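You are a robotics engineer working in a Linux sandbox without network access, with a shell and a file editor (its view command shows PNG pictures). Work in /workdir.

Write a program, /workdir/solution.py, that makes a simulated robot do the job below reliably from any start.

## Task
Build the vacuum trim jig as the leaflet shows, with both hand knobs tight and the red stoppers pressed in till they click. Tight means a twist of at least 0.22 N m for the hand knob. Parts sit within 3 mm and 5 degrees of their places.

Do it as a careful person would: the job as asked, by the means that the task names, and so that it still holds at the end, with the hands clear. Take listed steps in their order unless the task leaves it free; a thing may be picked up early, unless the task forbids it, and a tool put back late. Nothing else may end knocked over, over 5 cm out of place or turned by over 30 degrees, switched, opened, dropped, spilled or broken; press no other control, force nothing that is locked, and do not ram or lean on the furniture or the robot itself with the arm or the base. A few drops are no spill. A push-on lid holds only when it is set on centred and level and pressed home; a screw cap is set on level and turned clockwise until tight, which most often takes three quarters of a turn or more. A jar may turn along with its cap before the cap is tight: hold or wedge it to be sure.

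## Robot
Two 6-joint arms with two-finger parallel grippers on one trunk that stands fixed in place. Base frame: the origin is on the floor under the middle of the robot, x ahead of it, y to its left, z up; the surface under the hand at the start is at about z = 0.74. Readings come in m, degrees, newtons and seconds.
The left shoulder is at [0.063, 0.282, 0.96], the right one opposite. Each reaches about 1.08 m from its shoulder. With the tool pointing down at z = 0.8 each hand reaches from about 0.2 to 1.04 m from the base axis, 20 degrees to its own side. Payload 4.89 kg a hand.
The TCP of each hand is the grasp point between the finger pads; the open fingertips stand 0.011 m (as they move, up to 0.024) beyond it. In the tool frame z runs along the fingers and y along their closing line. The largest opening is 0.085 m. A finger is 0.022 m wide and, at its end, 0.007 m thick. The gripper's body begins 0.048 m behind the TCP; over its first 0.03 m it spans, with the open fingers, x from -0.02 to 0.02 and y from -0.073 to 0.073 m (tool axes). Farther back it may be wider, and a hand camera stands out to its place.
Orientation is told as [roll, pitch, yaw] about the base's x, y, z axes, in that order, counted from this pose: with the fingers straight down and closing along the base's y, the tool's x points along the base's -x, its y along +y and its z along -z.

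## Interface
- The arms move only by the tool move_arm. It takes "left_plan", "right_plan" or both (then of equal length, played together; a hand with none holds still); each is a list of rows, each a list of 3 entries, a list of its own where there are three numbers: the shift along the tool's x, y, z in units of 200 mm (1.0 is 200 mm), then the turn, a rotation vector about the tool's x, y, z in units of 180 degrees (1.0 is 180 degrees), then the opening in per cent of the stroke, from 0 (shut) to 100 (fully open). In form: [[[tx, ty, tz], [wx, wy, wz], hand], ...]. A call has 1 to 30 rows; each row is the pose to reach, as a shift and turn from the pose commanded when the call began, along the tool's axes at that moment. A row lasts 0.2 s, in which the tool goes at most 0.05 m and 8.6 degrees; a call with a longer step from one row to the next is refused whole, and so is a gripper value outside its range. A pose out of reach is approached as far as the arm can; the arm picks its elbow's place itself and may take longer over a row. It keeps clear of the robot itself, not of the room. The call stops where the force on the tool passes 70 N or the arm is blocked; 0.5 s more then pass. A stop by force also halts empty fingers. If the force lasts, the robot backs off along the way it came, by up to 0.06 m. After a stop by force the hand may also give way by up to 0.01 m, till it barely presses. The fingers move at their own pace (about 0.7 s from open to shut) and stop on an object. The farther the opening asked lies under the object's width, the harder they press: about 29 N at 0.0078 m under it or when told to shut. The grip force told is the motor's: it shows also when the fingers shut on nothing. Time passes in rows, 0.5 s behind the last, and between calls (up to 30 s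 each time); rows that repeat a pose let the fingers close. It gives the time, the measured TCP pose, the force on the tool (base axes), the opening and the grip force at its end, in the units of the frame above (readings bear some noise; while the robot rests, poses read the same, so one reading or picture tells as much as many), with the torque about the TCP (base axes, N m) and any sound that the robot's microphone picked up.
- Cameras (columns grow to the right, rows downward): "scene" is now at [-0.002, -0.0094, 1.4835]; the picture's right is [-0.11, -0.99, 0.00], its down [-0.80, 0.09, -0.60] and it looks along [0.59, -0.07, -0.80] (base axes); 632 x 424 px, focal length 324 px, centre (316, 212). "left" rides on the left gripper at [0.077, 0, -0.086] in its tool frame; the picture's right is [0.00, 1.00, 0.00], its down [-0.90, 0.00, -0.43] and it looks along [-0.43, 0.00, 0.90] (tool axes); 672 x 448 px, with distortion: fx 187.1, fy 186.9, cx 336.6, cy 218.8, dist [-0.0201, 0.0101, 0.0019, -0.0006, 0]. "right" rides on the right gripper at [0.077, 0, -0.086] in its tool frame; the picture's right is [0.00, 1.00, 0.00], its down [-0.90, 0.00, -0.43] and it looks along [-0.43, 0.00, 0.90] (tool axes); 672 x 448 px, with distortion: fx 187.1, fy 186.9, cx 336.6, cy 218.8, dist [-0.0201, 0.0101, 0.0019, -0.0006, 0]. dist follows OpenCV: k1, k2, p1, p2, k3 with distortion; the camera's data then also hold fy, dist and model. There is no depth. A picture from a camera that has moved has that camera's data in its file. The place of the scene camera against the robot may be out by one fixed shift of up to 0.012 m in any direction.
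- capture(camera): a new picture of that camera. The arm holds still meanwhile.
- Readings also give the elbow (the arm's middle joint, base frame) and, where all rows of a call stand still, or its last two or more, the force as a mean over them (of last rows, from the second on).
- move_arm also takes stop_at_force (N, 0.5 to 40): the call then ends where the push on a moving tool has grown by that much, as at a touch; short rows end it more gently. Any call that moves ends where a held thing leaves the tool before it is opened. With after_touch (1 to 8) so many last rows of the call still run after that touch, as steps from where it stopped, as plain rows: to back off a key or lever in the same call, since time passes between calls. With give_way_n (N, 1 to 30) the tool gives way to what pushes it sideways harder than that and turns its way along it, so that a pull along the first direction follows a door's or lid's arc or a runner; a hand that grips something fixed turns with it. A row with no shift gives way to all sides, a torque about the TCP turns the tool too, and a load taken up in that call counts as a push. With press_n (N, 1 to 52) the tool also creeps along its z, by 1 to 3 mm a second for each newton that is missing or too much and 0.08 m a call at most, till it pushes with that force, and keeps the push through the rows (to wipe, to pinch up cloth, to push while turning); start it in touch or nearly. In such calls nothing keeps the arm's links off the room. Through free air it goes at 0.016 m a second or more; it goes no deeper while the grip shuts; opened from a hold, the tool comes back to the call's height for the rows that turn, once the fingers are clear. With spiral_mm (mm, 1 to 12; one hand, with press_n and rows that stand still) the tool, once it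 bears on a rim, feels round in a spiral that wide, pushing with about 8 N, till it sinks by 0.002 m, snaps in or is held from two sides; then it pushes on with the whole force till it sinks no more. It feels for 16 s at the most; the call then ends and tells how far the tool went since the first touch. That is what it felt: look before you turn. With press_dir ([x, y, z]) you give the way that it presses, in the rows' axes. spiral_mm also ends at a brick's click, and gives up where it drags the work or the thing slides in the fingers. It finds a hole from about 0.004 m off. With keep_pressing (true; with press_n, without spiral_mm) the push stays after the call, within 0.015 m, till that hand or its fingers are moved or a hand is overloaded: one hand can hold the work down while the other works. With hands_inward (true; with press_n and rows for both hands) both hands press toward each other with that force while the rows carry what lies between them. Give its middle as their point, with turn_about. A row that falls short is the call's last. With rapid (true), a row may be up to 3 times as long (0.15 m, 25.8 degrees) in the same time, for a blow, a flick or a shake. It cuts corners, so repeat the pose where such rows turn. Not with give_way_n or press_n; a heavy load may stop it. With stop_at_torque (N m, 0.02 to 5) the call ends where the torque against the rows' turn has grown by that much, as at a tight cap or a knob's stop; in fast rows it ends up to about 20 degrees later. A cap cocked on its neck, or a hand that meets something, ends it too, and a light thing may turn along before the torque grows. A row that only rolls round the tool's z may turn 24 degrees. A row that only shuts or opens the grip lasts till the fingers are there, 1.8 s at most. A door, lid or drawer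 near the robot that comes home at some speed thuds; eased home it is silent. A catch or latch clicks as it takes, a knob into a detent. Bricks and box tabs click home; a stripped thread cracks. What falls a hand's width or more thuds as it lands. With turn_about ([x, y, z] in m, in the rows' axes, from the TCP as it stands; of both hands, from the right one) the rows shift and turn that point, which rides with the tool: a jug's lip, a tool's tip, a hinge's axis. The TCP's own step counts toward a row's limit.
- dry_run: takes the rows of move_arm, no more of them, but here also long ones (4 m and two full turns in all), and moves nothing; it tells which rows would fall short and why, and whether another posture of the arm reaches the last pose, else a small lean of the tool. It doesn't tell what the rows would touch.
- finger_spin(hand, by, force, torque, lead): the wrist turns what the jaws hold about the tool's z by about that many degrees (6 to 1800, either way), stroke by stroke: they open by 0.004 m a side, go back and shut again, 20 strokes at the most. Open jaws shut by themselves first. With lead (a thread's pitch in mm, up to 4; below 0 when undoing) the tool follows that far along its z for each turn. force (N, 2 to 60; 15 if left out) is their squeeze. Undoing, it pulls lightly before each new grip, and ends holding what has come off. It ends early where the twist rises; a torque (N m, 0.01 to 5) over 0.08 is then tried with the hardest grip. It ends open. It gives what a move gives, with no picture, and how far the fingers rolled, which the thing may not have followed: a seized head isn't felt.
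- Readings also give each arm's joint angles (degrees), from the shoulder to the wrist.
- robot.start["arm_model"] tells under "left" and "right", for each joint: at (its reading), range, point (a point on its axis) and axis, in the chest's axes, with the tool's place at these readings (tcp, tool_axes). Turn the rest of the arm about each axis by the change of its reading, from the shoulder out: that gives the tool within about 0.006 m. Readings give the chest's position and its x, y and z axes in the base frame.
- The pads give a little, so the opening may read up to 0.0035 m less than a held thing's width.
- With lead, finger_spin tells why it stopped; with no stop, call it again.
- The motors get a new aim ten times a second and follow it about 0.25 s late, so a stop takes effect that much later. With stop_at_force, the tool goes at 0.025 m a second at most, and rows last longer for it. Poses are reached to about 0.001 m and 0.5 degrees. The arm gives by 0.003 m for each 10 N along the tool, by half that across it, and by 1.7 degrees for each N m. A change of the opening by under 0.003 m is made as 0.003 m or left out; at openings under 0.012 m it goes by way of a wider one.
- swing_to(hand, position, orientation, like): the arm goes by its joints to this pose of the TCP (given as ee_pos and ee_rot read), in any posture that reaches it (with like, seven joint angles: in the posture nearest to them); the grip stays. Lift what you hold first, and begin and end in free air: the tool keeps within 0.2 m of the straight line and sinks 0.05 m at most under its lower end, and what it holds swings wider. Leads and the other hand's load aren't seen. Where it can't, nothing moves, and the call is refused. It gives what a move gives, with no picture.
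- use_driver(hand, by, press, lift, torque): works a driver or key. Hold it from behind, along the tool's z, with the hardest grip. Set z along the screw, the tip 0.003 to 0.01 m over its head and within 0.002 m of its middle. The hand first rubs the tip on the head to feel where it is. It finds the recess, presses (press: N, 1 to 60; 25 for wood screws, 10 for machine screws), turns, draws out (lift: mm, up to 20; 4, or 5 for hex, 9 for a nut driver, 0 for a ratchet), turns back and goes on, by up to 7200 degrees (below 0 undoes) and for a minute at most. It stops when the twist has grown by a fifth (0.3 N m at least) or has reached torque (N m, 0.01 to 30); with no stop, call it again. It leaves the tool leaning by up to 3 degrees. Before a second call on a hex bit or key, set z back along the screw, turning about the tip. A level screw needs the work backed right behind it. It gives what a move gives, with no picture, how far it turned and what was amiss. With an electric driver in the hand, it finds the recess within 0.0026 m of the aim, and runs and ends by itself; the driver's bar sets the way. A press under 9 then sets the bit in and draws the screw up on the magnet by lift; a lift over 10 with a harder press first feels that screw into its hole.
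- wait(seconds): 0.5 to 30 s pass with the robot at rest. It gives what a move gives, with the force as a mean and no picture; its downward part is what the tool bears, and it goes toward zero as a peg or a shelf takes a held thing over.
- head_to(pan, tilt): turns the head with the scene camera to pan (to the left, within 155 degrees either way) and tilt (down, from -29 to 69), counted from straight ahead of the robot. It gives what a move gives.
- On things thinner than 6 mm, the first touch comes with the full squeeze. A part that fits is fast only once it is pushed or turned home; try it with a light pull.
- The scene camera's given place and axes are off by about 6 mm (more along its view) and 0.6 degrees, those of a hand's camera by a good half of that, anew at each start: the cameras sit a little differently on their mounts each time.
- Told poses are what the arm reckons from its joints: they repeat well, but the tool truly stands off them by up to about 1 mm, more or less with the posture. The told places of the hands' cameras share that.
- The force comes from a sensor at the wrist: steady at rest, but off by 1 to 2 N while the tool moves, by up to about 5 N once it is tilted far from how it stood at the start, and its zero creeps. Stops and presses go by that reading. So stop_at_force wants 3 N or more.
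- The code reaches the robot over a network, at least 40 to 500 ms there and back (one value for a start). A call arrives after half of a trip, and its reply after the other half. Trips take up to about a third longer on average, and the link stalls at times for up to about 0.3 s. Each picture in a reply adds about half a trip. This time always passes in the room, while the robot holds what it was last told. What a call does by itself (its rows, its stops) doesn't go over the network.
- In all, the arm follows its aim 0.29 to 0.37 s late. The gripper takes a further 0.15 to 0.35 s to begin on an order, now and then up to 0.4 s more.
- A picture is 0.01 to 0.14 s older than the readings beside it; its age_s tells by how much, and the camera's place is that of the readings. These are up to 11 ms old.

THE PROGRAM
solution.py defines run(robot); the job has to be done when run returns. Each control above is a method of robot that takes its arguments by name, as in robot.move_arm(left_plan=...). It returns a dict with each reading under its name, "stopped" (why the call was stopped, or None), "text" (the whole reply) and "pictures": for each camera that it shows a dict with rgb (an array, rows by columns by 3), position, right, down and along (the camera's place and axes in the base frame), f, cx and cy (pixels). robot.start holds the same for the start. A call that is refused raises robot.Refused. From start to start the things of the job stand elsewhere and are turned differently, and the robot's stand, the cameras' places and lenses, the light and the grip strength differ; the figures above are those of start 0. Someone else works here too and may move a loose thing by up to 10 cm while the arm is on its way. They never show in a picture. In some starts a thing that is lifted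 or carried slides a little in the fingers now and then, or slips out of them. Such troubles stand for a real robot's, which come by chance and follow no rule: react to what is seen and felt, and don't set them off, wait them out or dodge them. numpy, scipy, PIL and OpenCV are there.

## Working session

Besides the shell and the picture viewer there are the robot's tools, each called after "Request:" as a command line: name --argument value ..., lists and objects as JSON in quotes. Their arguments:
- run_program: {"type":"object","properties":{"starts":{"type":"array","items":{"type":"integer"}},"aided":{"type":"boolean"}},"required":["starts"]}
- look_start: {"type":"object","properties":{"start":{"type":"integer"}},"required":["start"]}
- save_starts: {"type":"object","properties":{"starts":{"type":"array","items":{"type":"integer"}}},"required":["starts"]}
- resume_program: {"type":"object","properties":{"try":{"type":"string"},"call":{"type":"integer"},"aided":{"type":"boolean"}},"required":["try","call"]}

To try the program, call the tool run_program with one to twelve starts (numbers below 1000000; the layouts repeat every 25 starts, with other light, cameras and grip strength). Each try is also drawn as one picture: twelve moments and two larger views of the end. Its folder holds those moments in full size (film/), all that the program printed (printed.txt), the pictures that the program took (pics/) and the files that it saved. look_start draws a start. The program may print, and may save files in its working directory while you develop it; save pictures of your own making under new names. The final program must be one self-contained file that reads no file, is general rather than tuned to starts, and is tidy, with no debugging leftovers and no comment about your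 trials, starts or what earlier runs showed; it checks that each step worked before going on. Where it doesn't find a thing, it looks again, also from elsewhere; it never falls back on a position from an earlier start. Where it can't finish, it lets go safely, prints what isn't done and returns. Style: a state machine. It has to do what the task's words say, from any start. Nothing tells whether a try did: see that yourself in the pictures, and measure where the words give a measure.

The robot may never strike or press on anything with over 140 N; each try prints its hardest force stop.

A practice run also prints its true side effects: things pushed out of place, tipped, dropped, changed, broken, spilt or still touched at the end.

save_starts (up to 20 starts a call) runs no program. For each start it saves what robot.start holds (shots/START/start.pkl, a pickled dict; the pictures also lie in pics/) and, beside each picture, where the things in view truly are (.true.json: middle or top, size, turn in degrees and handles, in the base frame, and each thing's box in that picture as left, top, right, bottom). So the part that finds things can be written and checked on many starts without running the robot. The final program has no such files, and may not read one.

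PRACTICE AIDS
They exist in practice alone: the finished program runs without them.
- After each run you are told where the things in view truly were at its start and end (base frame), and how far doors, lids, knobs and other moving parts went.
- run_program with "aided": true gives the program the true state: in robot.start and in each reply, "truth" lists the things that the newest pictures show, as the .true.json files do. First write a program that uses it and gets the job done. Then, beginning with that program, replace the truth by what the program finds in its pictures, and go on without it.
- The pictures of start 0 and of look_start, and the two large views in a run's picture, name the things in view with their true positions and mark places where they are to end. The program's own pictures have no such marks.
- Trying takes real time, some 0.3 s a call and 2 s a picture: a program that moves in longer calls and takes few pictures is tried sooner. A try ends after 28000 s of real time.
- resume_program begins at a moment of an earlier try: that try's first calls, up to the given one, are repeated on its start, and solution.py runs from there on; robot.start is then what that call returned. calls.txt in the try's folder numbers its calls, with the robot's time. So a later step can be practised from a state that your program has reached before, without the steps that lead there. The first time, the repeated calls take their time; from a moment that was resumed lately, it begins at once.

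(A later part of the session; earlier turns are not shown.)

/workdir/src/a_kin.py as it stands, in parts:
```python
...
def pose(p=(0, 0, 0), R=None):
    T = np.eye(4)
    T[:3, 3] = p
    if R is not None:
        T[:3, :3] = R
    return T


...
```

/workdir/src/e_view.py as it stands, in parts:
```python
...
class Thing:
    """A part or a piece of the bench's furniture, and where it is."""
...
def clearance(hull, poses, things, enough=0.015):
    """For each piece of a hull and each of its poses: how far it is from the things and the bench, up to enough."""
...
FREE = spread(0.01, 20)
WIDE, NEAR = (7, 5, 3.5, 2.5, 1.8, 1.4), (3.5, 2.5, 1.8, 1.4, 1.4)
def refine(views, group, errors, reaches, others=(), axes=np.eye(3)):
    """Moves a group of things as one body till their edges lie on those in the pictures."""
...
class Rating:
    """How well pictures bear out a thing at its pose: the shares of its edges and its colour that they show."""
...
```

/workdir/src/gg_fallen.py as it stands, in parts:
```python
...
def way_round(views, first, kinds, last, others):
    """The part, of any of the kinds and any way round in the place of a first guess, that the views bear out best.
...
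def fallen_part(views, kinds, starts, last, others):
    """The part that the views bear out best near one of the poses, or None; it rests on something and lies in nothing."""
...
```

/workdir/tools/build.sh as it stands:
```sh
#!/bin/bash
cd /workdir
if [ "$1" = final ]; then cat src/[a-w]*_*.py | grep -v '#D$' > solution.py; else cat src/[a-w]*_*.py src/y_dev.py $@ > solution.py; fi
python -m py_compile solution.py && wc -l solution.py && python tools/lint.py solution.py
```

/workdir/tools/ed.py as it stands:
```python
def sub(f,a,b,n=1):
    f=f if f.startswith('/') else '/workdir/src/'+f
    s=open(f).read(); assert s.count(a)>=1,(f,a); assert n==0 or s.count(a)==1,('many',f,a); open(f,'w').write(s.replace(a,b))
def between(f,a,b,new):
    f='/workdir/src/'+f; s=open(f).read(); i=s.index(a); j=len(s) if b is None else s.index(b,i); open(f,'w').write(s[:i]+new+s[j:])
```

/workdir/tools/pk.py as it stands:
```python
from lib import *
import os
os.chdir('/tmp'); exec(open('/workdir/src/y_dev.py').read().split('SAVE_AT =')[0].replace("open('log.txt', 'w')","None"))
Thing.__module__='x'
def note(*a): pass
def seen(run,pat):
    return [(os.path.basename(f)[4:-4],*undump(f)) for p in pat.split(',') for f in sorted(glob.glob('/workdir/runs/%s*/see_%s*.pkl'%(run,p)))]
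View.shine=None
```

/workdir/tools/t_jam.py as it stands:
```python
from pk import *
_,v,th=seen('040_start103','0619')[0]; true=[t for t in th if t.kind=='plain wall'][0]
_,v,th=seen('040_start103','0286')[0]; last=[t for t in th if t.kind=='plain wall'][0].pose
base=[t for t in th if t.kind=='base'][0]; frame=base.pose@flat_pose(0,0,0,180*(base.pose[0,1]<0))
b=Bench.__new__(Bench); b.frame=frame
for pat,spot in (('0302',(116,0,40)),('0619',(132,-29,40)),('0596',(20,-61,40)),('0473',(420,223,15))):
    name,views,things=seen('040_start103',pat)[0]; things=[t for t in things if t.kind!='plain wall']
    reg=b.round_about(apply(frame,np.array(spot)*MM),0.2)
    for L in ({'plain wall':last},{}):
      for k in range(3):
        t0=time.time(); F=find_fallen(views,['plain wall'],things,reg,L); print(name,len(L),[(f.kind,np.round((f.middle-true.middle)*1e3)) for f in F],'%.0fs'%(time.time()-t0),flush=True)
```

```bash
cd /workdir/tools; export OMP_NUM_THREADS=1 OPENBLAS_NUM_THREADS=1; cat > /tmp/p.py <<'E'
from ed import *
f='gg_fallen.py'
between(f,'def fallen_part','    _, thing = max','''def fallen_part(views, kinds, starts, last, others):
    """The part that two views or more bear out best near one of the poses, resting on something; or None."""
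    guesses = []
    for T, reaches in product(starts, (NEAR, WIDE)):
        first = Thing(kinds[0], T)
        refine(views, [first], FREE, reaches, others)
        room = clearance(first.shape.hull, first.pose[None], others).min()
        if (room < 0.014 and (room > -0.01 or kinds[0] in ('gasket', 'nest')) and Rating(views, first, others).borne_out
                and sum(Rating([view], first, others).edges > 0.35 for view in views) > 1):
            guesses.append(way_round(views, first, kinds, last, others))
''')
E
PYTHONPATH=. python /tmp/p.py; ./build.sh; python t_jam.py & (python t_fall.py 0/ 12/ 17/ 24/ > /tmp/fall.txt; ) ; wait; cut -c1-250 /tmp/fall.txt
```

```text
2799 solution.py
undefined {}
unused ['_', '__getattr__', '__init__', 'gloss', 'persistent_id', 'persistent_load', 'pics', 'wrap']
   0.0 began Sat Dec 26 18:41:29 2026
0302_survey 1 [('plain wall', array([ 0., -0., -1.]))] 4s
0302_survey 1 [('plain wall', array([ 0., -0., -1.]))] 4s
0302_survey 1 [('plain wall', array([ 0., -0., -1.]))] 4s
0302_survey 0 [] 8s
0302_survey 0 [('plain wall', array([ 0., -0., -1.]))] 6s
0302_survey 0 [('plain wall', array([ 3.,  6., -6.]))] 3s
0619_survey 1 [('plain wall', array([-0., -0., -0.]))] 3s
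0619_survey 1 [('plain wall', array([-0., -0., -0.]))] 3s
0619_survey 1 [('plain wall', array([-0., -0., -0.]))] 4s
0619_survey 0 [('plain wall', array([-0., -0., -0.]))] 3s
0619_survey 0 [('plain wall', array([-0., -0., -0.]))] 3s
0619_survey 0 [('plain wall', array([-0., -0., -0.]))] 9s
0596_survey 1 [('plain wall', array([-1., -0., -1.]))] 4s
0596_survey 1 [('plain wall', array([-1., -0., -1.]))] 4s
0596_survey 1 [('plain wall', array([-1., -0., -1.]))] 4s
0596_survey 0 [('plain wall', array([-1., -0., -1.]))] 3s
0596_survey 0 [('plain wall', array([-1., -0., -1.]))] 3s
0596_survey 0 [('plain wall', array([-1., -0., -1.]))] 9s
0473_survey 1 [] 8s
0473_survey 1 [] 8s
0473_survey 1 [] 8s
0473_survey 0 [] 8s
0473_survey 0 [] 8s
0473_survey 0 [] 8s
   0.0 began Sat Dec 26 18:41:29 2026
0/083 long wall  | long wall [1. 0. 1.] t0/0 y0 e0.75 c0.82   7s
0/099 long wall  | long wall [1. 1. 0.] t91/90 y-1 e0.71 c0.94   7s
0/116 hose wall  | hose wall [-1. -0.  0.] t41/42 y0 e0.78 c1.00   4s
0/132 baffle  | baffle [-1. -1. -0.] t89/90 y83 e0.76 c0.99 | plain wall [-1. -1.  0.] t1/0 y-180 e0.77 c1.00   7s
0/149 plain wall  | plain wall [0. 1. 1.] t74/107 y-0 e0.72 c1.00 LOST ['plain wall'] 12s
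0/165 gasket  | gasket [ 1.  1. -0.] t5/5 y-180 e0.78 c0.95 LOST ['plain wall'] 17s
0/181 nest  | nest [ 1. -1. -0.] t0/0 y-0 e0.80 c0.86 LOST ['plain wall'] 16s
0/198 crown  | crown [-0. -0.  0.] t0/0 y-180 e0.86 c0.98 LOST ['plain wall'] 13s
12/083 long wall  | long wall [ 0.  2. -1.] t90/90 y-0 e0.74 c0.98 | long wall [1. 1. 1.] t75/73 y0 e0.70 c0.93   12s
12/102 hose wall  | hose wall [ 1. -1. -1.] t133/133 y0 e0.70 c0.99   4s
12/118 baffle  | baffle [ 1. -0.  0.] t2/0 y180 e0.71 c1.00   4s
12/135 plain wall  | baffle [-0. -0.  0.] t0/0 y180 e0.76 c0.99 | plain wall [-1. -0.  0.] t85/86 y0 e0.69 c1.00 | hose wall [-0. -1.  0.] t134/133 y-0 e0.64 c0.99   14s
12/153 nest  | nest [-0. -0. -0.] t5/5 y-0 e0.83 c0.93   6s
17/083 long wall  | long wall [-0.  0.  1.] t1/0 y-0 e0.77 c0.89   6s
17/099 long wall  | long wall [0. 0. 1.] t0/0 y0 e0.72 c0.84   6s
17/116 hose wall  | hose wall [ 0. -0.  1.] t0/0 y-0 e0.70 c0.97   5s
17/133 baffle  | baffle [0. 0. 0.] t0/0 y179 e0.72 c0.97   4s
17/149 plain wall  | plain wall [-1.  0.  0.] t91/90 y-179 e0.61 c1.00   4s
17/165 gasket  | gasket [-0.  0. -0.] t0/0 y180 e0.69 c0.99   9s
17/181 nest  | nest [0. 0. 0.] t0/0 y0 e0.77 c0.87   7s
17/197 crown  | crown [0. 1. 0.] t12/12 y179 e0.85 c0.97   4s
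24/083 long wall  | long wall [-0. -0.  1.] t0/0 y-0 e0.83 c0.91   7s
24/099 long wall  | long wall [-0.  0.  1.] t0/0 y0 e0.85 c0.95   7s
24/116 hose wall  | baffle [-1.  1.  0.] t90/90 y-32 e0.75 c1.00 | hose wall [-1.  1. -2.] t87/90 y-8 e0.54 c0.99 | plain wall [-2.  1.  0.] t90/90 y-96 e0.68 c1.00   14s
24/137 gasket  | gasket [-0. -0. -0.] t7/8 y180 e0.77 c0.99   9s
24/153 nest  | nest [ 1. -1.  0.] t0/0 y1 e0.84 c0.86   7s
```

```bash
cd /workdir; grep -vE "==|play|route|settle|over |entered|home |held |hold |base seen|host|gripped|stroke|fetch |SLID" runs/040_start100/log.txt | cut -c1-170 | sed -n 25,230p; cat src/h_plan.py
```

```text
  84.6 missing []
 124.6 inspect ball moved 0.2 0.3 tilt 92 ball 87/0.41 ball 87/0.42 dowel 37/0.29 ring 18/0.23
 124.6 plan ball right cost 6.7 tilts 32 60 w 0.016 seat [153. -66.  11.] drop 0.009000000000000001
 148.4 height 9.6
 151.2 SEATED ball [-0.19 -0.62  0.18] [-0.06 -0.07  0.  ] level [-0.15 -0.33 -0.  ] edges 0.60 colour 0.82
 157.4 inspect ball moved 0.9 2.9 tilt 3 ball 33/0.43 ball 33/0.43 dowel 33/0.20 knob -25/0.23 ring -0/0.21
 157.4 plan ball left cost 0.7 tilts 3 0 w 0.016 seat [-153.  -66.   11.] drop 0.003
 185.4 height 3.8
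 187.2 SEATED ball [0.25 0.04 0.06] [ 0.03  0.04 -0.  ] level [ 0.21  0.06 -0.  ] edges 0.65 colour 0.67
 195.2 inspect bushing moved 0.7 0.0 tilt 0 bushing 128/0.80
 195.2 plan bushing right cost 0.7 tilts 0 0 w 0.024 seat [153.   66.    9.5] drop 0.003
 220.3 height 3.2
 222.1 SEATED bushing [-0.09  0.19  0.12] [ 0.07  0.1  -0.  ] level [-0.13  0.25  0.01] edges 0.82 colour 0.93
 228.2 inspect bushing moved 0.3 0.0 tilt 0 bushing 135/0.70
 228.2 plan bushing left cost 1.6 tilts 15 15 w 0.024 seat [-153.    66.     9.5] drop 0.006
 257.1 height 7.7
 258.9 SEATED bushing [-0.06  0.09  0.68] [-0.07 -0.14 -0.01] level [-0.14  0.41  0.05] edges 0.89 colour 0.91
 258.9 plan long wall left cost 0.8 tilts 10 10 w 0.016 seat [  0. -52.  17.] drop 0.002
 266.5 LOST long wall
 270.2 search [-218.18   -5.45   15.  ]
 284.3 found long wall [-221.36   -4.8    32.22] tilt 0
 284.3 missing []
 284.3 plan long wall left cost 0.6 tilts 10 10 w 0.016 seat [  0. -52.  17.] drop 0.002
 314.9 height 7.9
 314.9 RETRY long wall
 324.1 height 2.6
 326.1 SEATED long wall [-0.15  0.2   0.28] [-0.16 -0.18  0.01] level [-0.18 -0.01  0.1 ] edges 0.83 colour 1.00
 326.1 plan long wall left cost 3.5 tilts 20 20 w 0.016 seat ASIDE 0 drop 0.002
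 333.4 SETBACK 1 the long wall had to be put down too often
 339.3 aside long wall foot 0.0 [0.5 0.3 0.4]
 341.0 search [-280.8  -224.16   15.  ]
 348.9 put down long wall (np.float64(0.00031390492000813976), np.float64(0.3997744913155062)) edges 0.82
 348.9 missing []
 348.9 plan long wall left cost 0.7 tilts 10 10 w 0.016 seat [ 0. 52. 17.] drop 0.002
 374.4 height 2.3
 376.4 SEATED long wall [0.48 0.54 0.84] [ 0.07  0.12 -0.03] level [0.13 0.65 0.08] edges 0.90 colour 1.00
 376.4 plan hose wall right cost 1.2 tilts 10 10 w 0.015 seat [115.   0.  25.] drop 0.0
 403.5 height 0.3
 405.3 SEATED hose wall [-0.04  1.31  0.03] [-0.22 -0.73 -0.15] level [ 0.32  0.24 -0.01] edges 0.73 colour 0.96
 405.3 plan baffle right cost 0.3 tilts 0 0 w 0.015 seat [ 0.  0. 25.] drop 0.0
 427.4 height 1.8
 429.2 SEATED baffle [ 0.35 -0.92  0.62] [0.59 0.39 0.01] level [ 0.46 -0.03  0.01] edges 0.88 colour 0.99
 429.2 plan plain wall left cost 1.0 tilts 10 10 w 0.015 seat [-115.    0.   25.] drop 0.0
 456.8 height 2.0
 458.6 SEATED plain wall [0.33 0.03 0.56] [ 0.27  0.23 -0.49] level [0.32 0.69 0.05] edges 0.87 colour 0.98
 458.6 plan gasket left cost 2.4 tilts 25 25 w 0.016 seat [ 0.  0. 80.] drop 0.01
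 477.3 height 10.0
 479.1 SEATED gasket [0.51 0.6  0.58] [-0.3  -0.09 -0.2 ] level [0.45 0.57 0.37] edges 0.82 colour 0.99
 479.1 plan nest left cost 0.5 tilts 0 0 w 0.042 seat [ 0.  0. 84.] drop 0.0
 508.8 height 1.6
 508.8 shift [0. 0. 0.]
 510.6 SEATED nest [-0.47  0.24  0.84] [-0.28 -0.37  0.29] level [-0.43  0.33  0.63] edges 0.82 colour 0.59
 518.5 inspect ring moved 1.0 1.6 tilt 2 ring 133/0.78
 518.5 plan ring left cost 1.2 tilts 2 0 w 0.022 seat [80.  0. 96.] drop 0.0
 540.6 height 1.3
 542.5 SEATED ring [0.31 0.72 0.55] [-0.  -0.1  0. ] level [0.26 0.85 0.04] edges 0.91 colour 0.99
 548.8 inspect ring moved 0.3 0.0 tilt 0 ring 101/0.88
 548.8 plan ring left cost 1.3 tilts 0 0 w 0.022 seat [-80.   0.  96.] drop 0.0
 573.5 height 1.1
 575.3 SEATED ring [0.33 0.52 0.46] [-0.08 -0.09  0.  ] level [0.27 0.64 0.03] edges 0.83 colour 0.97
 586.6 inspect knob moved 1.2 2.3 tilt 102 knob 232/0.61 dowel 15/0.32 knob 232/0.61
 586.6 plan knob right cost 7.4 tilts 42 60 w 0.044 seat ASIDE 0 drop 0.0
 607.6 SETBACK 1 the knob had to be put down too often
 615.4 aside knob foot 3.5 [0.7 0.3 1.2]
 628.4 inspect knob moved 0.2 0.5 tilt 102 knob 192/0.55 dowel 24/0.13 knob 192/0.55
 628.4 plan knob right cost 9.7 tilts 3 3 w 0.044 seat ASIDE 102 drop 0.0
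 644.0 SETBACK 2 the knob had to be put down too often
 650.8 aside knob foot 0.1 [ 0.1 -0.5  1.2]
 663.0 inspect knob moved 0.6 1.4 tilt 102 knob 228/0.53 dowel 28/0.10 knob 227/0.53
 663.0 plan knob right cost 7.3 tilts 57 45 w 0.044 seat ASIDE 0 drop 0.0
 678.1 SETBACK 3 the knob had to be put down too often
 687.6 aside knob foot 0.1 [-0.5 -1.2  2. ]
 694.9 inspect knob moved 0.2 0.3 tilt 0 knob 166/0.59 dowel 16/0.18 knob 166/0.59
 694.9 plan knob left cost 0.8 tilts 0 0 w 0.012 seat [-80.   0. 106.] drop 0.0
 720.8 touch [-0.18 -0.69  6.56]
 728.0 pull -4.2
 815.4 SEATED knob [-0.34  0.01 -0.16] [-0.07  0.18  0.01] level [-0.39 -0.02 -0.01] edges 0.55 colour 1.00
 823.3 inspect knob moved 1.1 0.1 tilt 0 knob 123/0.61
 823.3 plan knob left cost 0.8 tilts 0 0 w 0.012 seat [ 80.   0. 106.] drop 0.0
 845.5 touch [-0.21 -0.7   6.95]
 852.7 pull -5.2
 938.9 SEATED knob [-0.15  0.07 -0.11] [-0.08  0.36 -0.03] level [-0.31  0.12 -0.  ] edges 0.61 colour 1.00
 946.3 inspect dowel moved 0.5 0.0 tilt 0 dowel 31/0.51 dowel 33/0.54
 946.3 plan dowel left cost 0.3 tilts 0 0 w 0.01 seat [-28.   0. 100.] drop 0.0
 966.1 height 0.4
 968.0 SEATED dowel [ 0.61 -0.58 -0.54] [ 0.08 -0.16  0.  ] level [ 0.01 -0.08 -0.  ] edges 0.55 colour 0.94
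 974.1 inspect dowel moved 0.5 0.0 tilt 0 dowel 22/0.53 dowel 22/0.53
 974.1 plan dowel left cost 0.3 tilts 0 0 w 0.01 seat [ 28.   0. 100.] drop 0.0
 999.4 height 0.3
1002.3 SEATED dowel [ 0.68 -0.34 -0.39] [ 0.06 -0.1   0.  ] level [ 0.17 -0.07 -0.01] edges 0.48 colour 0.90
1009.1 inspect stopper moved 0.9 0.0 tilt 0 stopper 89/0.78
1009.1 plan stopper left cost 0.9 tilts 0 0 w 0.018000000000000002 seat [ 62. -32.  87.] drop 0.003
1030.8 height 3.8
1033.8 SEATED stopper [-0.15  0.25  0.05] [ 0.02 -0.   -0.  ] level [-0.14  0.24  0.01] edges 0.94 colour 1.00
1039.3 press height -2.5 [-5.4  4.1 27.9] tilt 10
1046.2 inspect stopper moved 1.6 2.5 tilt 3 stopper 85/0.75
1046.2 plan stopper left cost 0.9 tilts 3 0 w 0.018000000000000002 seat [-62. -32.  87.] drop 0.003
1066.9 RETRY stopper
1077.0 height 3.6
1080.0 SEATED stopper [-0.29  0.14  0.01] [-0.03  0.03  0.  ] level [-0.28  0.12  0.01] edges 0.92 colour 1.00
1085.2 press height -2.2 [-6.   3.1 26.4] tilt 0
1086.3 plan crown right cost 0.8 tilts 0 0 w 0.042 seat [  0.   0. 112.] drop 0.0
1109.2 height 1.3
1111.1 SEATED crown [0.29 0.03 0.17] [ 0.09 -0.02  0.17] level [0.27 0.04 0.08] edges 0.91 colour 0.98


# ---------------------------------------------------------------- how to hold and move a part

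LEAST_GAP, WIDEST_GAP = 0.003, 0.007    # between an open finger and the part
KNOB_SWING = 0.056                      # the opening at which the fingers swing round a knob's bar
ROUND = ('ball', 'bushing', 'stopper', 'ring', 'dowel')
HALF_TURN = ('knob', 'baffle', 'plain wall', 'gasket', 'crown')


def faces(width, half, low, high, turns=(0,), places=(0,), frames=(np.eye(4),)):
    """Opposite faces that the fingers can take, square to y (mm): their length, bottom and top, and places on them."""
    return width, half, low, high, places, [frame @ pose(R=turn('z', degrees)) for degrees in turns for frame in frames]


def slab_faces(thickness, height, half, low, turns, places):
    """The sides of a slab, taken from its top or its bottom; and its top and bottom, taken from either side."""
    top, bottom, *sides = ([pose((0, 0, height / 2 * MM), turn('z', spin) @ turn('x', tilt)) for spin in turns]
                           for tilt in (0, 180, -90, 90))
    return [faces(thickness, half, low - height / 2, height / 2, [0], places, top + bottom),
            faces(height, half, -thickness / 2, thickness / 2, [0], places, sides[0] + sides[1])]


GRIP_FACES = {
    'ball': [faces(16, 0, 14, 24)],
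    'bushing': [faces(24, 0, 15.5, 24)],
    'stopper': [faces(18, 0, 9, 21)],
    'ring': [faces(22, 0, 0, 10)],
    'dowel': [faces(10, 0, 13, 34)],
    'knob': [faces(12, 18, 17, 30, places=(-12, 0, 12)), faces(44, 3, 14, 30, [90]),
             faces(30, 6, -5, 5, [0, 180], frames=[pose((0, 0, 0.015), turn('x', 90))])],
    'long wall': slab_faces(16, 63, 110, 33, [0, 180], range(-80, 81, 20)),
    'hose wall': slab_faces(15, 55, 48, 30, [90, 270], (-28, -22, 0, 22, 28)),
    'baffle': slab_faces(15, 55, 48, 37, [90], (-28, -14, 0, 14, 28)),
    'plain wall': slab_faces(15, 55, 48, 30, [90], (-28, -22, 0, 22, 28)),
    'gasket': [faces(16, 66, 0, 4, [0, 180], (-51, -38, -24, 0, 24, 38, 51), [pose((0, 0.052, 0))])],
    'nest': [faces(42, 38, 12, 28, [0, 180])],
    'crown': slab_faces(42, 22, 38, 0, [0], [0]),
}


def symmetric(kind, T, any_turn=False):
    """All poses in which a part lies just as it does at this one."""
    turns = range(0, 360, 15 if kind in ROUND or any_turn else 180 if kind in HALF_TURN else 360)
    poses = [T @ pose(R=turn('z', degrees)) for degrees in turns]
    if kind in TWO_ENDED:
        poses += [S @ pose(2 * SHAPES[kind].middle, turn('x', 180)) for S in poses]
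    return np.array(poses)


class Grasps:
    """Ways to hold a part at one width, or up to leeway under it: poses of the tool on the part, and how poor each is."""

    def __init__(self, kind, width, tools, costs, leeway=0.004):
        self.width, self.leeway = width, leeway
        self.hull, self.wanted = hand_hull(width + 0.001, width + 2 * LEAST_GAP)
        keep = (SHAPES[kind].hull.distance(self.hull, tools) >= self.wanted).all(0)
        self.tools, self.cost = tools[keep], costs[keep]


def pad_depth(points, width):
    """How far points, given in the tool's frame, lie within the outline of the pads."""
    beyond = points[:, 2] - fingertip(width)
    return np.minimum(0.011 - np.abs(points[:, 0]), np.minimum(-beyond, beyond + 0.036))


@cache
def face_grasps(kind):
    """All grasps that lay the pads flat on faces of a part."""
    groups = []
    for width, half, low, high, places, frames in GRIP_FACES[kind]:
        face = np.array([(u, 0, z) for u in np.arange(-half, half + 1, 2) for z in np.arange(low + 0.5, high)]) * MM
        tilts = range(-165, 181, 15) if kind in SMALL else range(-50, 51, 5 if kind == 'gasket' else 10)
        depths = range(5) if kind == 'gasket' else range(-6 if kind == 'dowel' else 0, 17, 2)
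        tools = np.array([pose((place * MM, 0, (low + high) / 2 * MM), turn('y', tilt) @ FINGERS_DOWN)
                          @ pose((aside * MM, 0, depth * MM - fingertip(width * MM)))
                          for tilt, place, aside, depth
                          in product(tilts, places, range(-9, 10, 3) if half < 10 else [0], depths)])
        weights = np.array([ramp(pad_depth(apply(back, face), width * MM), 0, 0.003) for back in inverse(tools)])
        share = weights.sum(1) / weights.sum(1).max()
        lever = weights @ face[:, 0] / (weights.sum(1) + 1e-9)
        costs, firm = 4 * (1 - share) ** 2 + (lever / 0.04) ** 2, share > (0.12 if kind == 'dowel' else 0.3)
        costs += 20 * np.maximum(0.3 - share, 0)
        groups.append(Grasps(kind, width * MM, np.concatenate([frame @ tools[firm] for frame in frames]),
                             np.tile(costs[firm], len(frames))))
    return groups


def pinches(thing):
    """Grasps from above on whatever of a part lies opposite, for parts whose faces the fingers can't get at."""
    points, found = apply(thing.pose, thing.shape.faces[:, :3]), {}
    for bearing, lean, aside, depth in product(range(0, 360, 15), (-30, -15, 0, 15, 30), (-6, 0, 6), range(-3, 10, 3)):
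        tool = pose(thing.middle, turn('z', bearing) @ turn('y', lean) @ FINGERS_DOWN) @ pose((aside * MM, 0, (depth - 24) * MM))
        local = apply(inverse(tool), points)
        local = local[pad_depth(local, 0.02) > 0]
        if len(local) > 10:
            ends = [local[side * local[:, 1] > (side * local[:, 1]).max() - 0.001].mean(0) for side in (-1, 1)]
            slant, span = angle_between(ends[1] - ends[0], (0, 1, 0)), np.ptp(local[:, 1])
            if slant < 38 and span > 0.008 and pad_depth(np.array(ends), 0.02).min() > 0.002:
                width = np.ceil(span / 0.003) * 0.003
                tool = tool @ pose((0, np.mean(ends, 0)[1], 0.024 - fingertip(width)))
                off = np.linalg.norm(np.cross(apply(inverse(tool), thing.middle) - ends[0], unit(ends[1] - ends[0])))
                found.setdefault(width, []).append((inverse(thing.pose) @ tool, (slant / 12) ** 2 + (off / 0.008) ** 2))
    return [Grasps(thing.kind, width, *map(np.array, zip(*ways)), 0.012) for width, ways in found.items()]


def backed_off(tool, distance):
    """The tool drawn back as nearly straight up as the planes of its pads allow."""
    return shifted(tool, distance * unit(UP - tool[2, 1] * tool[:3, 1]))


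def hand_room(arm, hull, wanted, tools, obstacles):
    """The room that hand and wrist have to spare at each of the tool's poses."""
    room = (clearance(hull, tools, obstacles) - wanted).min(0)
    for joints in arm.kinematics.wrist_joints(arm.kinematics.stance(tools)):
        poses = np.tile(np.eye(4), (len(tools), 1, 1))
        poses[:, :3, 3] = joints
        room = np.minimum(room, clearance(WRIST_HOUSING, poses, obstacles)[0])
    return room


def strain(arm, grasps, tools, obstacles, lift):
    """How awkward each of the tool's poses is for an arm; infinite where it can't be taken, or lifted from there."""
    stance = arm.kinematics.stance(tools)
    slack = np.minimum(arm.kinematics.slack(stance), arm.kinematics.slack(stance + (0, 0, lift, 0, 0, 0)))
    tilt = np.degrees(np.arccos(np.clip(-tools[:, 2, 2], -1, 1)))
    usable = (slack > 0) & (tools[:, 2, 3] + fingertip(grasps.width) * tools[:, 2, 2] - 0.011 * np.abs(tools[:, 2, 0]) > TABLE)
    room = np.zeros(len(tools))
    room[usable] = hand_room(arm, grasps.hull, grasps.wanted, tools[usable], obstacles)
    cost = ((tilt / 42) ** 2 + 10 * tools[:, 2, 1] ** 2 + (stance[:, 5] / 165) ** 6 + 0.1 * (stance[:, 5] / 90) ** 2
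            + ramp(slack, 0.015, 0) + 1.5 * ramp(room, 0.005, 0.0008) ** 3)
    for T in arm.shunned:
        alike = (np.abs(tools[:, :3, 1] @ T[:3, 1]) > 0.9) & (tools[:, :3, 2] @ T[:3, 2] > 0.97)
        cost += 3 * alike * ramp(np.linalg.norm(tools[:, :3, 3] - T[:3, 3], axis=1), 0.02, 0)
    return np.where(room > 0.0008, cost, np.inf)


def stroke_strain(arm, grasps, tools, axis, obstacles):
    """How awkward it is to screw a knob down by half turns that begin at each of the tool's poses."""
    wide = copy(grasps)
    wide.hull, wide.wanted = hand_hull(grasps.width, KNOB_SWING)
    cost = (np.degrees(np.arccos(np.clip(-tools[:, 2, 2], -1, 1))) / 12) ** 2
    cost[(arm.kinematics.stance(tools)[:, 5] < 14) | (np.abs(tools[:, 2, 1]) > 0.01) | (grasps.width > 0.02)] = np.inf
    for degrees in range(0, 181, 20):
        usable = np.isfinite(cost)
        turned = turned_about(np.eye(4), axis, -degrees) @ tools[usable]
        cost[usable] += strain(arm, wide, turned, obstacles, 0.007) / 10
    return cost


class Stop:
    """A place where a part is taken up or set down: for each arm and grasp, its best pose there and the cost."""

    def __init__(self, groups, poses, extras, arms, obstacles, screwed=False):
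        self.ways = [(arm, grasps, k) for arm in arms for grasps in groups for k in range(len(grasps.tools))]
        costs = []
        for arm, grasps in product(arms, groups):
            upward = np.einsum('pi,gij->jpg', poses[:, 2, :3], grasps.tools[:, :3, :3])
            row, column = np.nonzero((upward[2] < -0.44) & (np.abs(upward[1]) < 0.76))
            costs.append(np.full(upward.shape[1:], np.inf))
            tools = poses[row] @ grasps.tools[column]
            cost = strain(arm, grasps, tools, obstacles, 0.025 if screwed else 0.05) + grasps.cost[column] / 2
            for stud in np.unique(poses[:, :3, 3], axis=0) if screwed else ():
                mine = np.isfinite(cost) & (poses[row, :3, 3] == stud).all(1)
                cost[mine] += stroke_strain(arm, grasps, tools[mine], stud, obstacles)
            costs[-1][row, column] = cost
        costs = np.concatenate(costs, 1) + np.reshape(extras, (-1, 1))
        self.poses, self.best, self.cost = poses, costs.argmin(0), costs.min(0)


class Transfer:
    """The best way to take a part from one stop to another in one grasp."""

    def __init__(self, source, target):
        costs = source.cost + target.cost
        k = costs.argmin()
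        self.cost = costs[k]
        self.arm, self.grasps, row = source.ways[k]
        self.grasp = self.grasps.tools[row]
        self.start, self.end, self.choice = source.poses[source.best[k]], target.poses[target.best[k]], target.best[k]


def resting_poses(kind, toppled):
    """The poses in which a part lies still over the origin, and how unsafe each is; a toppled slab may lie on any side."""
    shape, sides = SHAPES[kind], [np.eye(3)]
    if toppled and kind in SMALL:
        sides = [turn('x', tilt) for tilt in RESTING_TILTS[kind]]
    elif toppled and kind not in ('gasket', 'nest'):
        sides = [R for R in SIDES_DOWN.as_matrix()[2:] if kind != 'hose wall' or R[2, 0] > -0.5]
    for side in sides:
        level = abs(side[2, 2]) > 0.99
        for yaw in range(0, 180 if level and kind in HALF_TURN else 360, 360 if level and kind in ROUND else 30):
            R = turn('z', yaw) @ side
            risk = {'ball': 2, 'dowel': 1, 'gasket': 6}.get(kind, 0) if side[2, 2] > 0.99 else 3 * (kind not in SMALL)
            yield pose(-R @ shape.middle * (1, 1, 0) - (shape.corners @ R[2]).min() * UP, R), risk


def room_for(kind, poses, obstacles):
    """How far a part is from the obstacles at each of the poses."""
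    return np.min([thing.shape.hull.distance(SHAPES[kind].hull, inverse(thing.pose) @ poses).min(0) for thing in obstacles], 0)


def free_spots(kind, region, obstacles, arms, count):
    """Places on the bench with much room for a part, far enough apart and in easy reach."""
    points = region.points(0.02).reshape(-1, 3)
    probe = Hull([np.array([[0, 0, 0.004], [0, 0, 0.05]])], SIDES)
    room = np.min([thing.shape.hull.distance(probe, inverse(thing.pose) @ np.array([pose(p) for p in points]))[0]
                   for thing in obstacles], axis=0)
    far = np.array([np.linalg.norm((points - arm.kinematics.shoulder)[:, :2], axis=1) for arm in arms])
    spots = []
    for distance in (*far, far.max(0)) * count:
        worth = np.minimum(room, SHAPES[kind].radius + 0.06) - 0.25 * np.maximum(distance - 0.62, 0)
        spots.append(points[worth.argmax()])
        room = np.where(np.linalg.norm(points - spots[-1], axis=1) < 0.07, 0, room)
    return spots


def resting_places(kind, origin, region, obstacles, arms):
    """Poses in which a part, taken up at origin, can lie on the bench with room round it, and how unsafe each is."""
    for spot in free_spots(kind, region, obstacles, arms, 2):
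        for T, risk in resting_poses(kind, origin[2, 2] < 0.9):
            T = shifted(T, spot)
            if room_for(kind, T[None], obstacles)[0] > 0.012:
                yield T, risk


def relay_transfer(kind, source, target, arms, obstacles, region):
    """The first leg of the best way to the target on which the part is set down and taken anew, and its whole cost."""
    arrivals, departures = [], []
    for T, risk in resting_places(kind, source.poses[0], region, obstacles, arms):
        departures.append(Stop(face_grasps(kind), symmetric(kind, T), 1 + risk, arms, obstacles))
        arrivals.append(departures[-1])
        if kind == 'gasket' or kind in ROUND and abs(T[2, 2]) < 0.9:
            level = pose(T[:3, 3] * (1, 1, 0) + (TABLE + 0.018) * UP, turn('z', yaw_of(T)) @ turn('x', 90))
            poses = np.r_[symmetric(kind, T), symmetric(kind, shifted(T, 0.008 * UP) if kind == 'gasket' else level)]
            arrivals[-1] = Stop(face_grasps(kind), poses, np.repeat([1, 3], len(poses) // 2), arms, obstacles)
    onward = np.array([(stop.cost + target.cost).min() for stop in departures])
    between = np.array([[(a.cost + b.cost).min() for b in arrivals] for a in departures])
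    for _ in range(2 if arrivals else 0):
        onward = np.minimum(onward, (between + onward).min(1))
    legs = [(Transfer(source, stop), rest) for stop, rest in zip(arrivals, onward)]
    return min(((leg, leg.cost + rest) for leg, rest in legs), key=lambda way: way[1], default=(None, np.inf))


def pinch_transfer(thing, arms, obstacles, region):
    """The best way to pinch a part as it lies and to put it down, lying just so, where there is room."""
    groups, foot = pinches(thing), thing.corners[:, 2].min()
    centred = shifted(thing.pose, (0.002 - foot) * UP - thing.middle * (1, 1, 0))
    poses = [flat_pose(*spot, yaw) @ centred for spot in free_spots(thing.kind, region, obstacles, arms, 1)
             for yaw in range(0, 360, 45)]
    stops = [Stop(groups, np.array(options), 0, arms, obstacles) for options in ([thing.pose], poses) if groups]
    return Transfer(*stops) if stops else None


def way_down(arm, grasps, origin, obstacles, region):
    """The best pose at which to let go of the part in a hand, as it is held now."""
    kind, held = arm.load.kind, copy(grasps)
    held.tools, held.cost = inverse(arm.hold)[None], np.zeros(1)
    places = list(resting_places(kind, origin, region, obstacles, [arm])) + [(origin, 4)]
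    options = [(shifted(S, drop * UP), risk + 400 * drop) for T, risk in places for S in symmetric(kind, T)
               for drop in (0, 0.004, 0.01, 0.025)]
    poses, risks = map(np.array, zip(*options))
    stop = Stop([held], poses, risks, [arm], obstacles)
    return poses[stop.best[0]] if np.isfinite(stop.cost[0]) else shifted(origin, 0.02 * UP)


def fingertips_on(point, tilts):
    """Poses of the tool at which the shut fingertips stand on a point: flat, or if tilted, by an edge."""
    return np.array([pose(point, turn('y', tilt) @ FINGERS_DOWN) @ pose((0.011 * np.sign(tilt), 0, -fingertip(0)))
                     for tilt in tilts])


def drag_transfer(thing, arms, obstacles, loose, region):
    """The best way to draw a part along under the shut fingertips, to where the fingers can take it."""
    shape, kind = thing.shape, thing.kind
    top = apply(thing.pose, shape.faces[shape.faces[:, 3:6] @ thing.pose[2, :3] > 0.6, :3])
    top = top[np.argsort(np.linalg.norm((top - thing.middle)[:, :2], axis=1))]
    places = list(product(top[np.geomspace(1, len(top), 10).astype(int) - 1], (0.001, 0.005, 0.011), range(0, 360, 30)))
    tools = np.concatenate([flat_pose(*point + height * UP, spin) @ fingertips_on((0, 0, 0), (0, -20, 20, -40, 40))
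                            for point, height, spin in places])
    costs = np.repeat([(np.linalg.norm(point - thing.middle) / 0.04) ** 2 + 200 * height for point, height, _ in places], 5)
    lengthwise = thing.pose[:3, np.ptp(shape.corners, axis=0).argmax()]
    ends, extras = [], []
    for bearing in np.arctan2(lengthwise[1], lengthwise[0]) + np.arange(16) * np.pi / 8:
        path = np.array([shifted(thing.pose, way * np.array([np.cos(bearing), np.sin(bearing), 0])) for way in np.arange(19) * 0.01])
        rooms = (room_for(kind, path, things) for things in ([t for t in obstacles if t not in loose], obstacles))
        clear, untouched = (np.minimum.accumulate(room) > min(room[0], 0.003) - 0.002 for room in rooms)
        for k in (3, 5, 8, 12, 18):
            if clear[k] and region.holds(apply(path[k], shape.middle)):
                taking = Stop(face_grasps(kind), symmetric(kind, path[k]), 0, arms, obstacles).cost.min()
                ends.append(path[k])
                extras.append(min(taking, 12) + 0.15 * k + 5 * (not untouched[k])
                              + 3 * ramp(room_for(kind, path[k:k + 1], obstacles)[0], 0.03, 0))
    groups = [Grasps(kind, 0, inverse(thing.pose) @ tools, costs)]
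    if ends and len(groups[0].tools):
        return Transfer(Stop(groups, thing.pose[None], 0, arms, obstacles), Stop(groups, np.array(ends), extras, arms, obstacles))


def press_pose(arm, stopper, obstacles):
    """The tool's pose at which the shut fingertips stand on a stopper."""
    tools = fingertips_on(0.0215 * UP, (0, -10, 10, -20, 20, -30, 30))
    poses = symmetric('stopper', stopper.pose)
    turns = [gap(T @ tools[0], arm.aim)[1] / 200 for T in poses]
    stop = Stop([Grasps('stopper', 0, tools, np.zeros(len(tools)))], poses, turns, [arm], obstacles)
    way = Transfer(stop, stop)
    if not np.isfinite(way.cost):
        raise Upset('the hand finds no way to press a stopper')
    return way.start @ way.grasp


def shift_into_reach(base, home, tools, arms, obstacles):
    """The shortest free shift of the base that lets an arm take each of the tool's poses, which go along with it.

    The base stays within 46 mm of its home.
    """
    steps = np.arange(-46, 47) * MM
    shifts = grid(np.eye(4), steps, steps, 0).reshape(-1, 3)
    shifts = shifts[np.argsort(np.linalg.norm(shifts, axis=1))]
    shifts = shifts[np.linalg.norm(base.pose[:3, 3] + shifts - home, axis=1) < 0.046]
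    moved = np.array([pose(shift) for shift in shifts])[:, None] @ tools
    slack = np.max([arm.kinematics.slack(arm.kinematics.stance(moved)) for arm in arms], 0)
    for shift in shifts[slack.min(1) > 0.003]:
        room = room_for('base', np.array([shifted(base.pose, share * shift) for share in np.linspace(0, 1, 6)]), obstacles)
        if room.min() >= min(room[0], 0.004):
            return shift
    return np.zeros(3)
```

```bash
cd /workdir/tools; export OMP_NUM_THREADS=1 OPENBLAS_NUM_THREADS=1; grep -n "def hand_hull" -A22 ../src/d_hand.py; sed -n 268,282p ../src/k_job.py; cat ../src/y_dev.py; cat t_sv.py; cat build.sh
```

```text
35:def hand_hull(narrow, wide):
36-    """The hand as its fingers go from one opening to another, and the room that each of its pieces wants."""
37-    pieces = [np.r_[a, b] for a, b in zip(finger_hulls(narrow), finger_hulls(wide))]
38-    pieces += [np.concatenate([np.c_[circle(78)[::5], np.full(11, z)] for z in (-93, -300)]) * MM,
39-               prism(rounded(42, 100) + (0, -136), 14, -42), prism(rounded(52, 34) + (0, -100), 16, 83),
40-               prism(rounded(36, 40) + (0, -125), 25, 55)]
41-    wanted = np.array([0, 0, 0.3, 0.3, 2, 2, 3, 3, 2, 2, 3, 8, 6, 6, 8]) * MM
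42-    return Hull(pieces, np.concatenate([np.roll(SIDES[1:8], k, 1) for k in range(3)])), wanted[:, None]
43-
44-
45-WRIST_HOUSING = Hull([0.068 * np.concatenate([np.roll(sign * SIDES[:8], k, 1) for k in range(3) for sign in (-1, 1)])], SIDES)
        """The widest opening round a part that keeps the fingers clear of its neighbours."""
        for space in np.arange(WIDEST_GAP, LEAST_GAP, -0.001):
            if hand_room(self.arm, *hand_hull(width, width + 2 * space), tool[None], self.obstacles(self.part))[0] > 0.002:
                return width + 2 * space
        return width + 2 * LEAST_GAP

    def fetch(self):
        part, way, arm, others = self.part, self.transfer, self.transfer.arm, self.bench.things(self.part)
        self.take_over(arm)
        arm.opening = self.widest_opening(part.pose @ way.grasp, way.grasps.width)
        self.go(backed_off(part.pose @ way.grasp, 0.045))
        view, before = arm.look().discounting(others), part.pose
        refine([view], [part], NUDGED, NEAR, others)
        rating = Rating([view], part, others)
        note('fetch', part.kind, 'moved %.1f %.1f' % (gap(before, part.pose)[0] * 1e3, gap(before, part.pose)[1]), 'edges %.2f colour %.2f len %.0f' % (rating.edges, rating.colour, rating.length))  #D


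# ---------------------------------------------------------------- development harness
import builtins, pickle, time, glob, os, traceback, resource
np.set_printoptions(precision=2, suppress=True, linewidth=200)
_log = open('log.txt', 'w'); _t0 = time.time(); builtins.print('   0.0 began', time.ctime(), file=_log); _P = [None]
def note(*a):
    builtins.print('%6.1f' % (_P[0].clock if _P[0] else 0), *a, file=_log, flush=True)
_KNOWN = ('clock', 'left_', 'right_', 'chest', 'head pan', 'truth')
def extra(r):
    return ' / '.join(l for l in r['text'].split('\n') if l.strip() and not l.startswith(_KNOWN) and 'joints allow' not in l and l != r['stopped'])[:400]
class Proxy:
    def __init__(s, robot):
        s.r = robot; s.start = robot.start; s.Refused = robot.Refused; s.calls = 0; s.clock = robot.start['clock']; s.truth = robot.start.get('truth'); s.pics = 0
    def __getattr__(s, name):
        f = getattr(s.r, name)
        def call(**k):
            s.calls += 1; r = f(**k); s.clock = r.get('clock', s.clock); s.truth = r.get('truth') or s.truth
            return r
        return call
class _Pickler(pickle.Pickler):
    def persistent_id(s, o):
        if isinstance(o, type) and globals().get(o.__name__) is o and o.__module__ == Thing.__module__: return ('class', o.__name__)
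        if isinstance(o, Shape): return ('shape', [k for k in SHAPES if SHAPES[k] is o][0])
        if isinstance(o, Proxy): return ('robot', 0)
        if isinstance(o, np.ndarray) and o.dtype == np.float32 and o.shape[:2] == (448, 672): return ('none', 0)
class _Unpickler(pickle.Unpickler):
    def persistent_load(s, p):
        return globals()[p[1]] if p[0] == 'class' else SHAPES[p[1]] if p[0] == 'shape' else _P[0] if p[0] == 'robot' else None
def dump(o, f):
    with open(f, 'wb') as h: _Pickler(h).dump(o)
def undump(f):
    import gc
    o = _Unpickler(open(f, 'rb')).load()
    for v in gc.get_objects():
        if isinstance(v, View) and v.__dict__.get('smooth', 0) is None: del v.__dict__['smooth']
    return o
def checkpoint(job, state):
    p = _P[0]; note('== %s call %d real %.0f cpu %.0f mem %.0f' % (state.__name__, p.calls, time.time() - _t0, time.process_time(), resource.getrusage(0).ru_maxrss / 1e3), getattr(job.part, 'kind', ''))
    if state.__name__ in SAVE_AT: dump((job, state.__name__, p.calls), 'state_%04d_%.1f.pkl' % (p.calls, p.clock))
def keep(tag, views, things):
    p = _P[0]; dump((views, things), 'see_%04d_%s.pkl' % (p.calls, tag))
SAVE_AT = ('choose', 'carry', 'recover')
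def run(robot):
    p = _P[0] = Proxy(robot)
    try:
        if p.clock > 0:
            start = os.getcwd().split('_start')[-1]
            note('resume', os.getcwd(), p.clock); f = min(sorted(glob.glob('/workdir/runs/*_start%s/state_*.pkl' % start))[::-1], key=lambda f: abs(float(f[:-4].split('_')[-1]) - p.clock))
            job, name, p.calls = undump(f); note('resumed', f)
            if abs(float(f[:-4].split('_')[-1]) - p.clock) > 1:
                for a in job.arms: a.reading = p.start; a.aim = a.tool
            if 'patch' in globals(): name = patch(job) or name
            job.run(getattr(job, name))
        else:
            job = Job(p)
            job.run(job.find_base)
    except Exception:
        note(traceback.format_exc()); print(traceback.format_exc()[-700:])
from pk import *
# re-run the small-part survey of a run, printing all guesses
run=sys.argv[1]
job,name,calls=undump(sorted(glob.glob('/workdir/runs/%s/state_*'%run))[0]); b=job.bench
views,things=undump(sorted(glob.glob('/workdir/runs/%s/see_00*survey.pkl'%run))[0])
known=[t for t in things if t.kind not in SMALL+('leaflet',)]+[find_leaflet(job.scene,b.frame)]
old=identify; P=lambda p:np.round(apply(inverse(b.frame),p)*1e3)
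def identify(views,spot,kinds,others):
    g=old(views,spot,kinds,others); print('spot',P(spot),' '.join('%s %.0f/%.2f/t%.0f'%(x.thing.kind,x.worth,x.rating.edges,angle_between(x.thing.pose[:3,2],UP)) for x in g)); return g
import lib; lib.identify=identify
F=find_small(views,[k for k in SMALL for _ in (0,1)],known,b.round_about(b.base.middle,1))
for t in F: print(t.kind,P(t.middle),np.round(t.middle,3),'%.0f'%angle_between(t.pose[:3,2],UP))
print([v.camera.white for v in (views[0],views[-1])])
#!/bin/bash
cd /workdir
if [ "$1" = final ]; then cat src/[a-w]*_*.py | grep -v '#D$' > solution.py; else cat src/[a-w]*_*.py src/y_dev.py $@ > solution.py; fi
python -m py_compile solution.py && wc -l solution.py && python tools/lint.py solution.py
```

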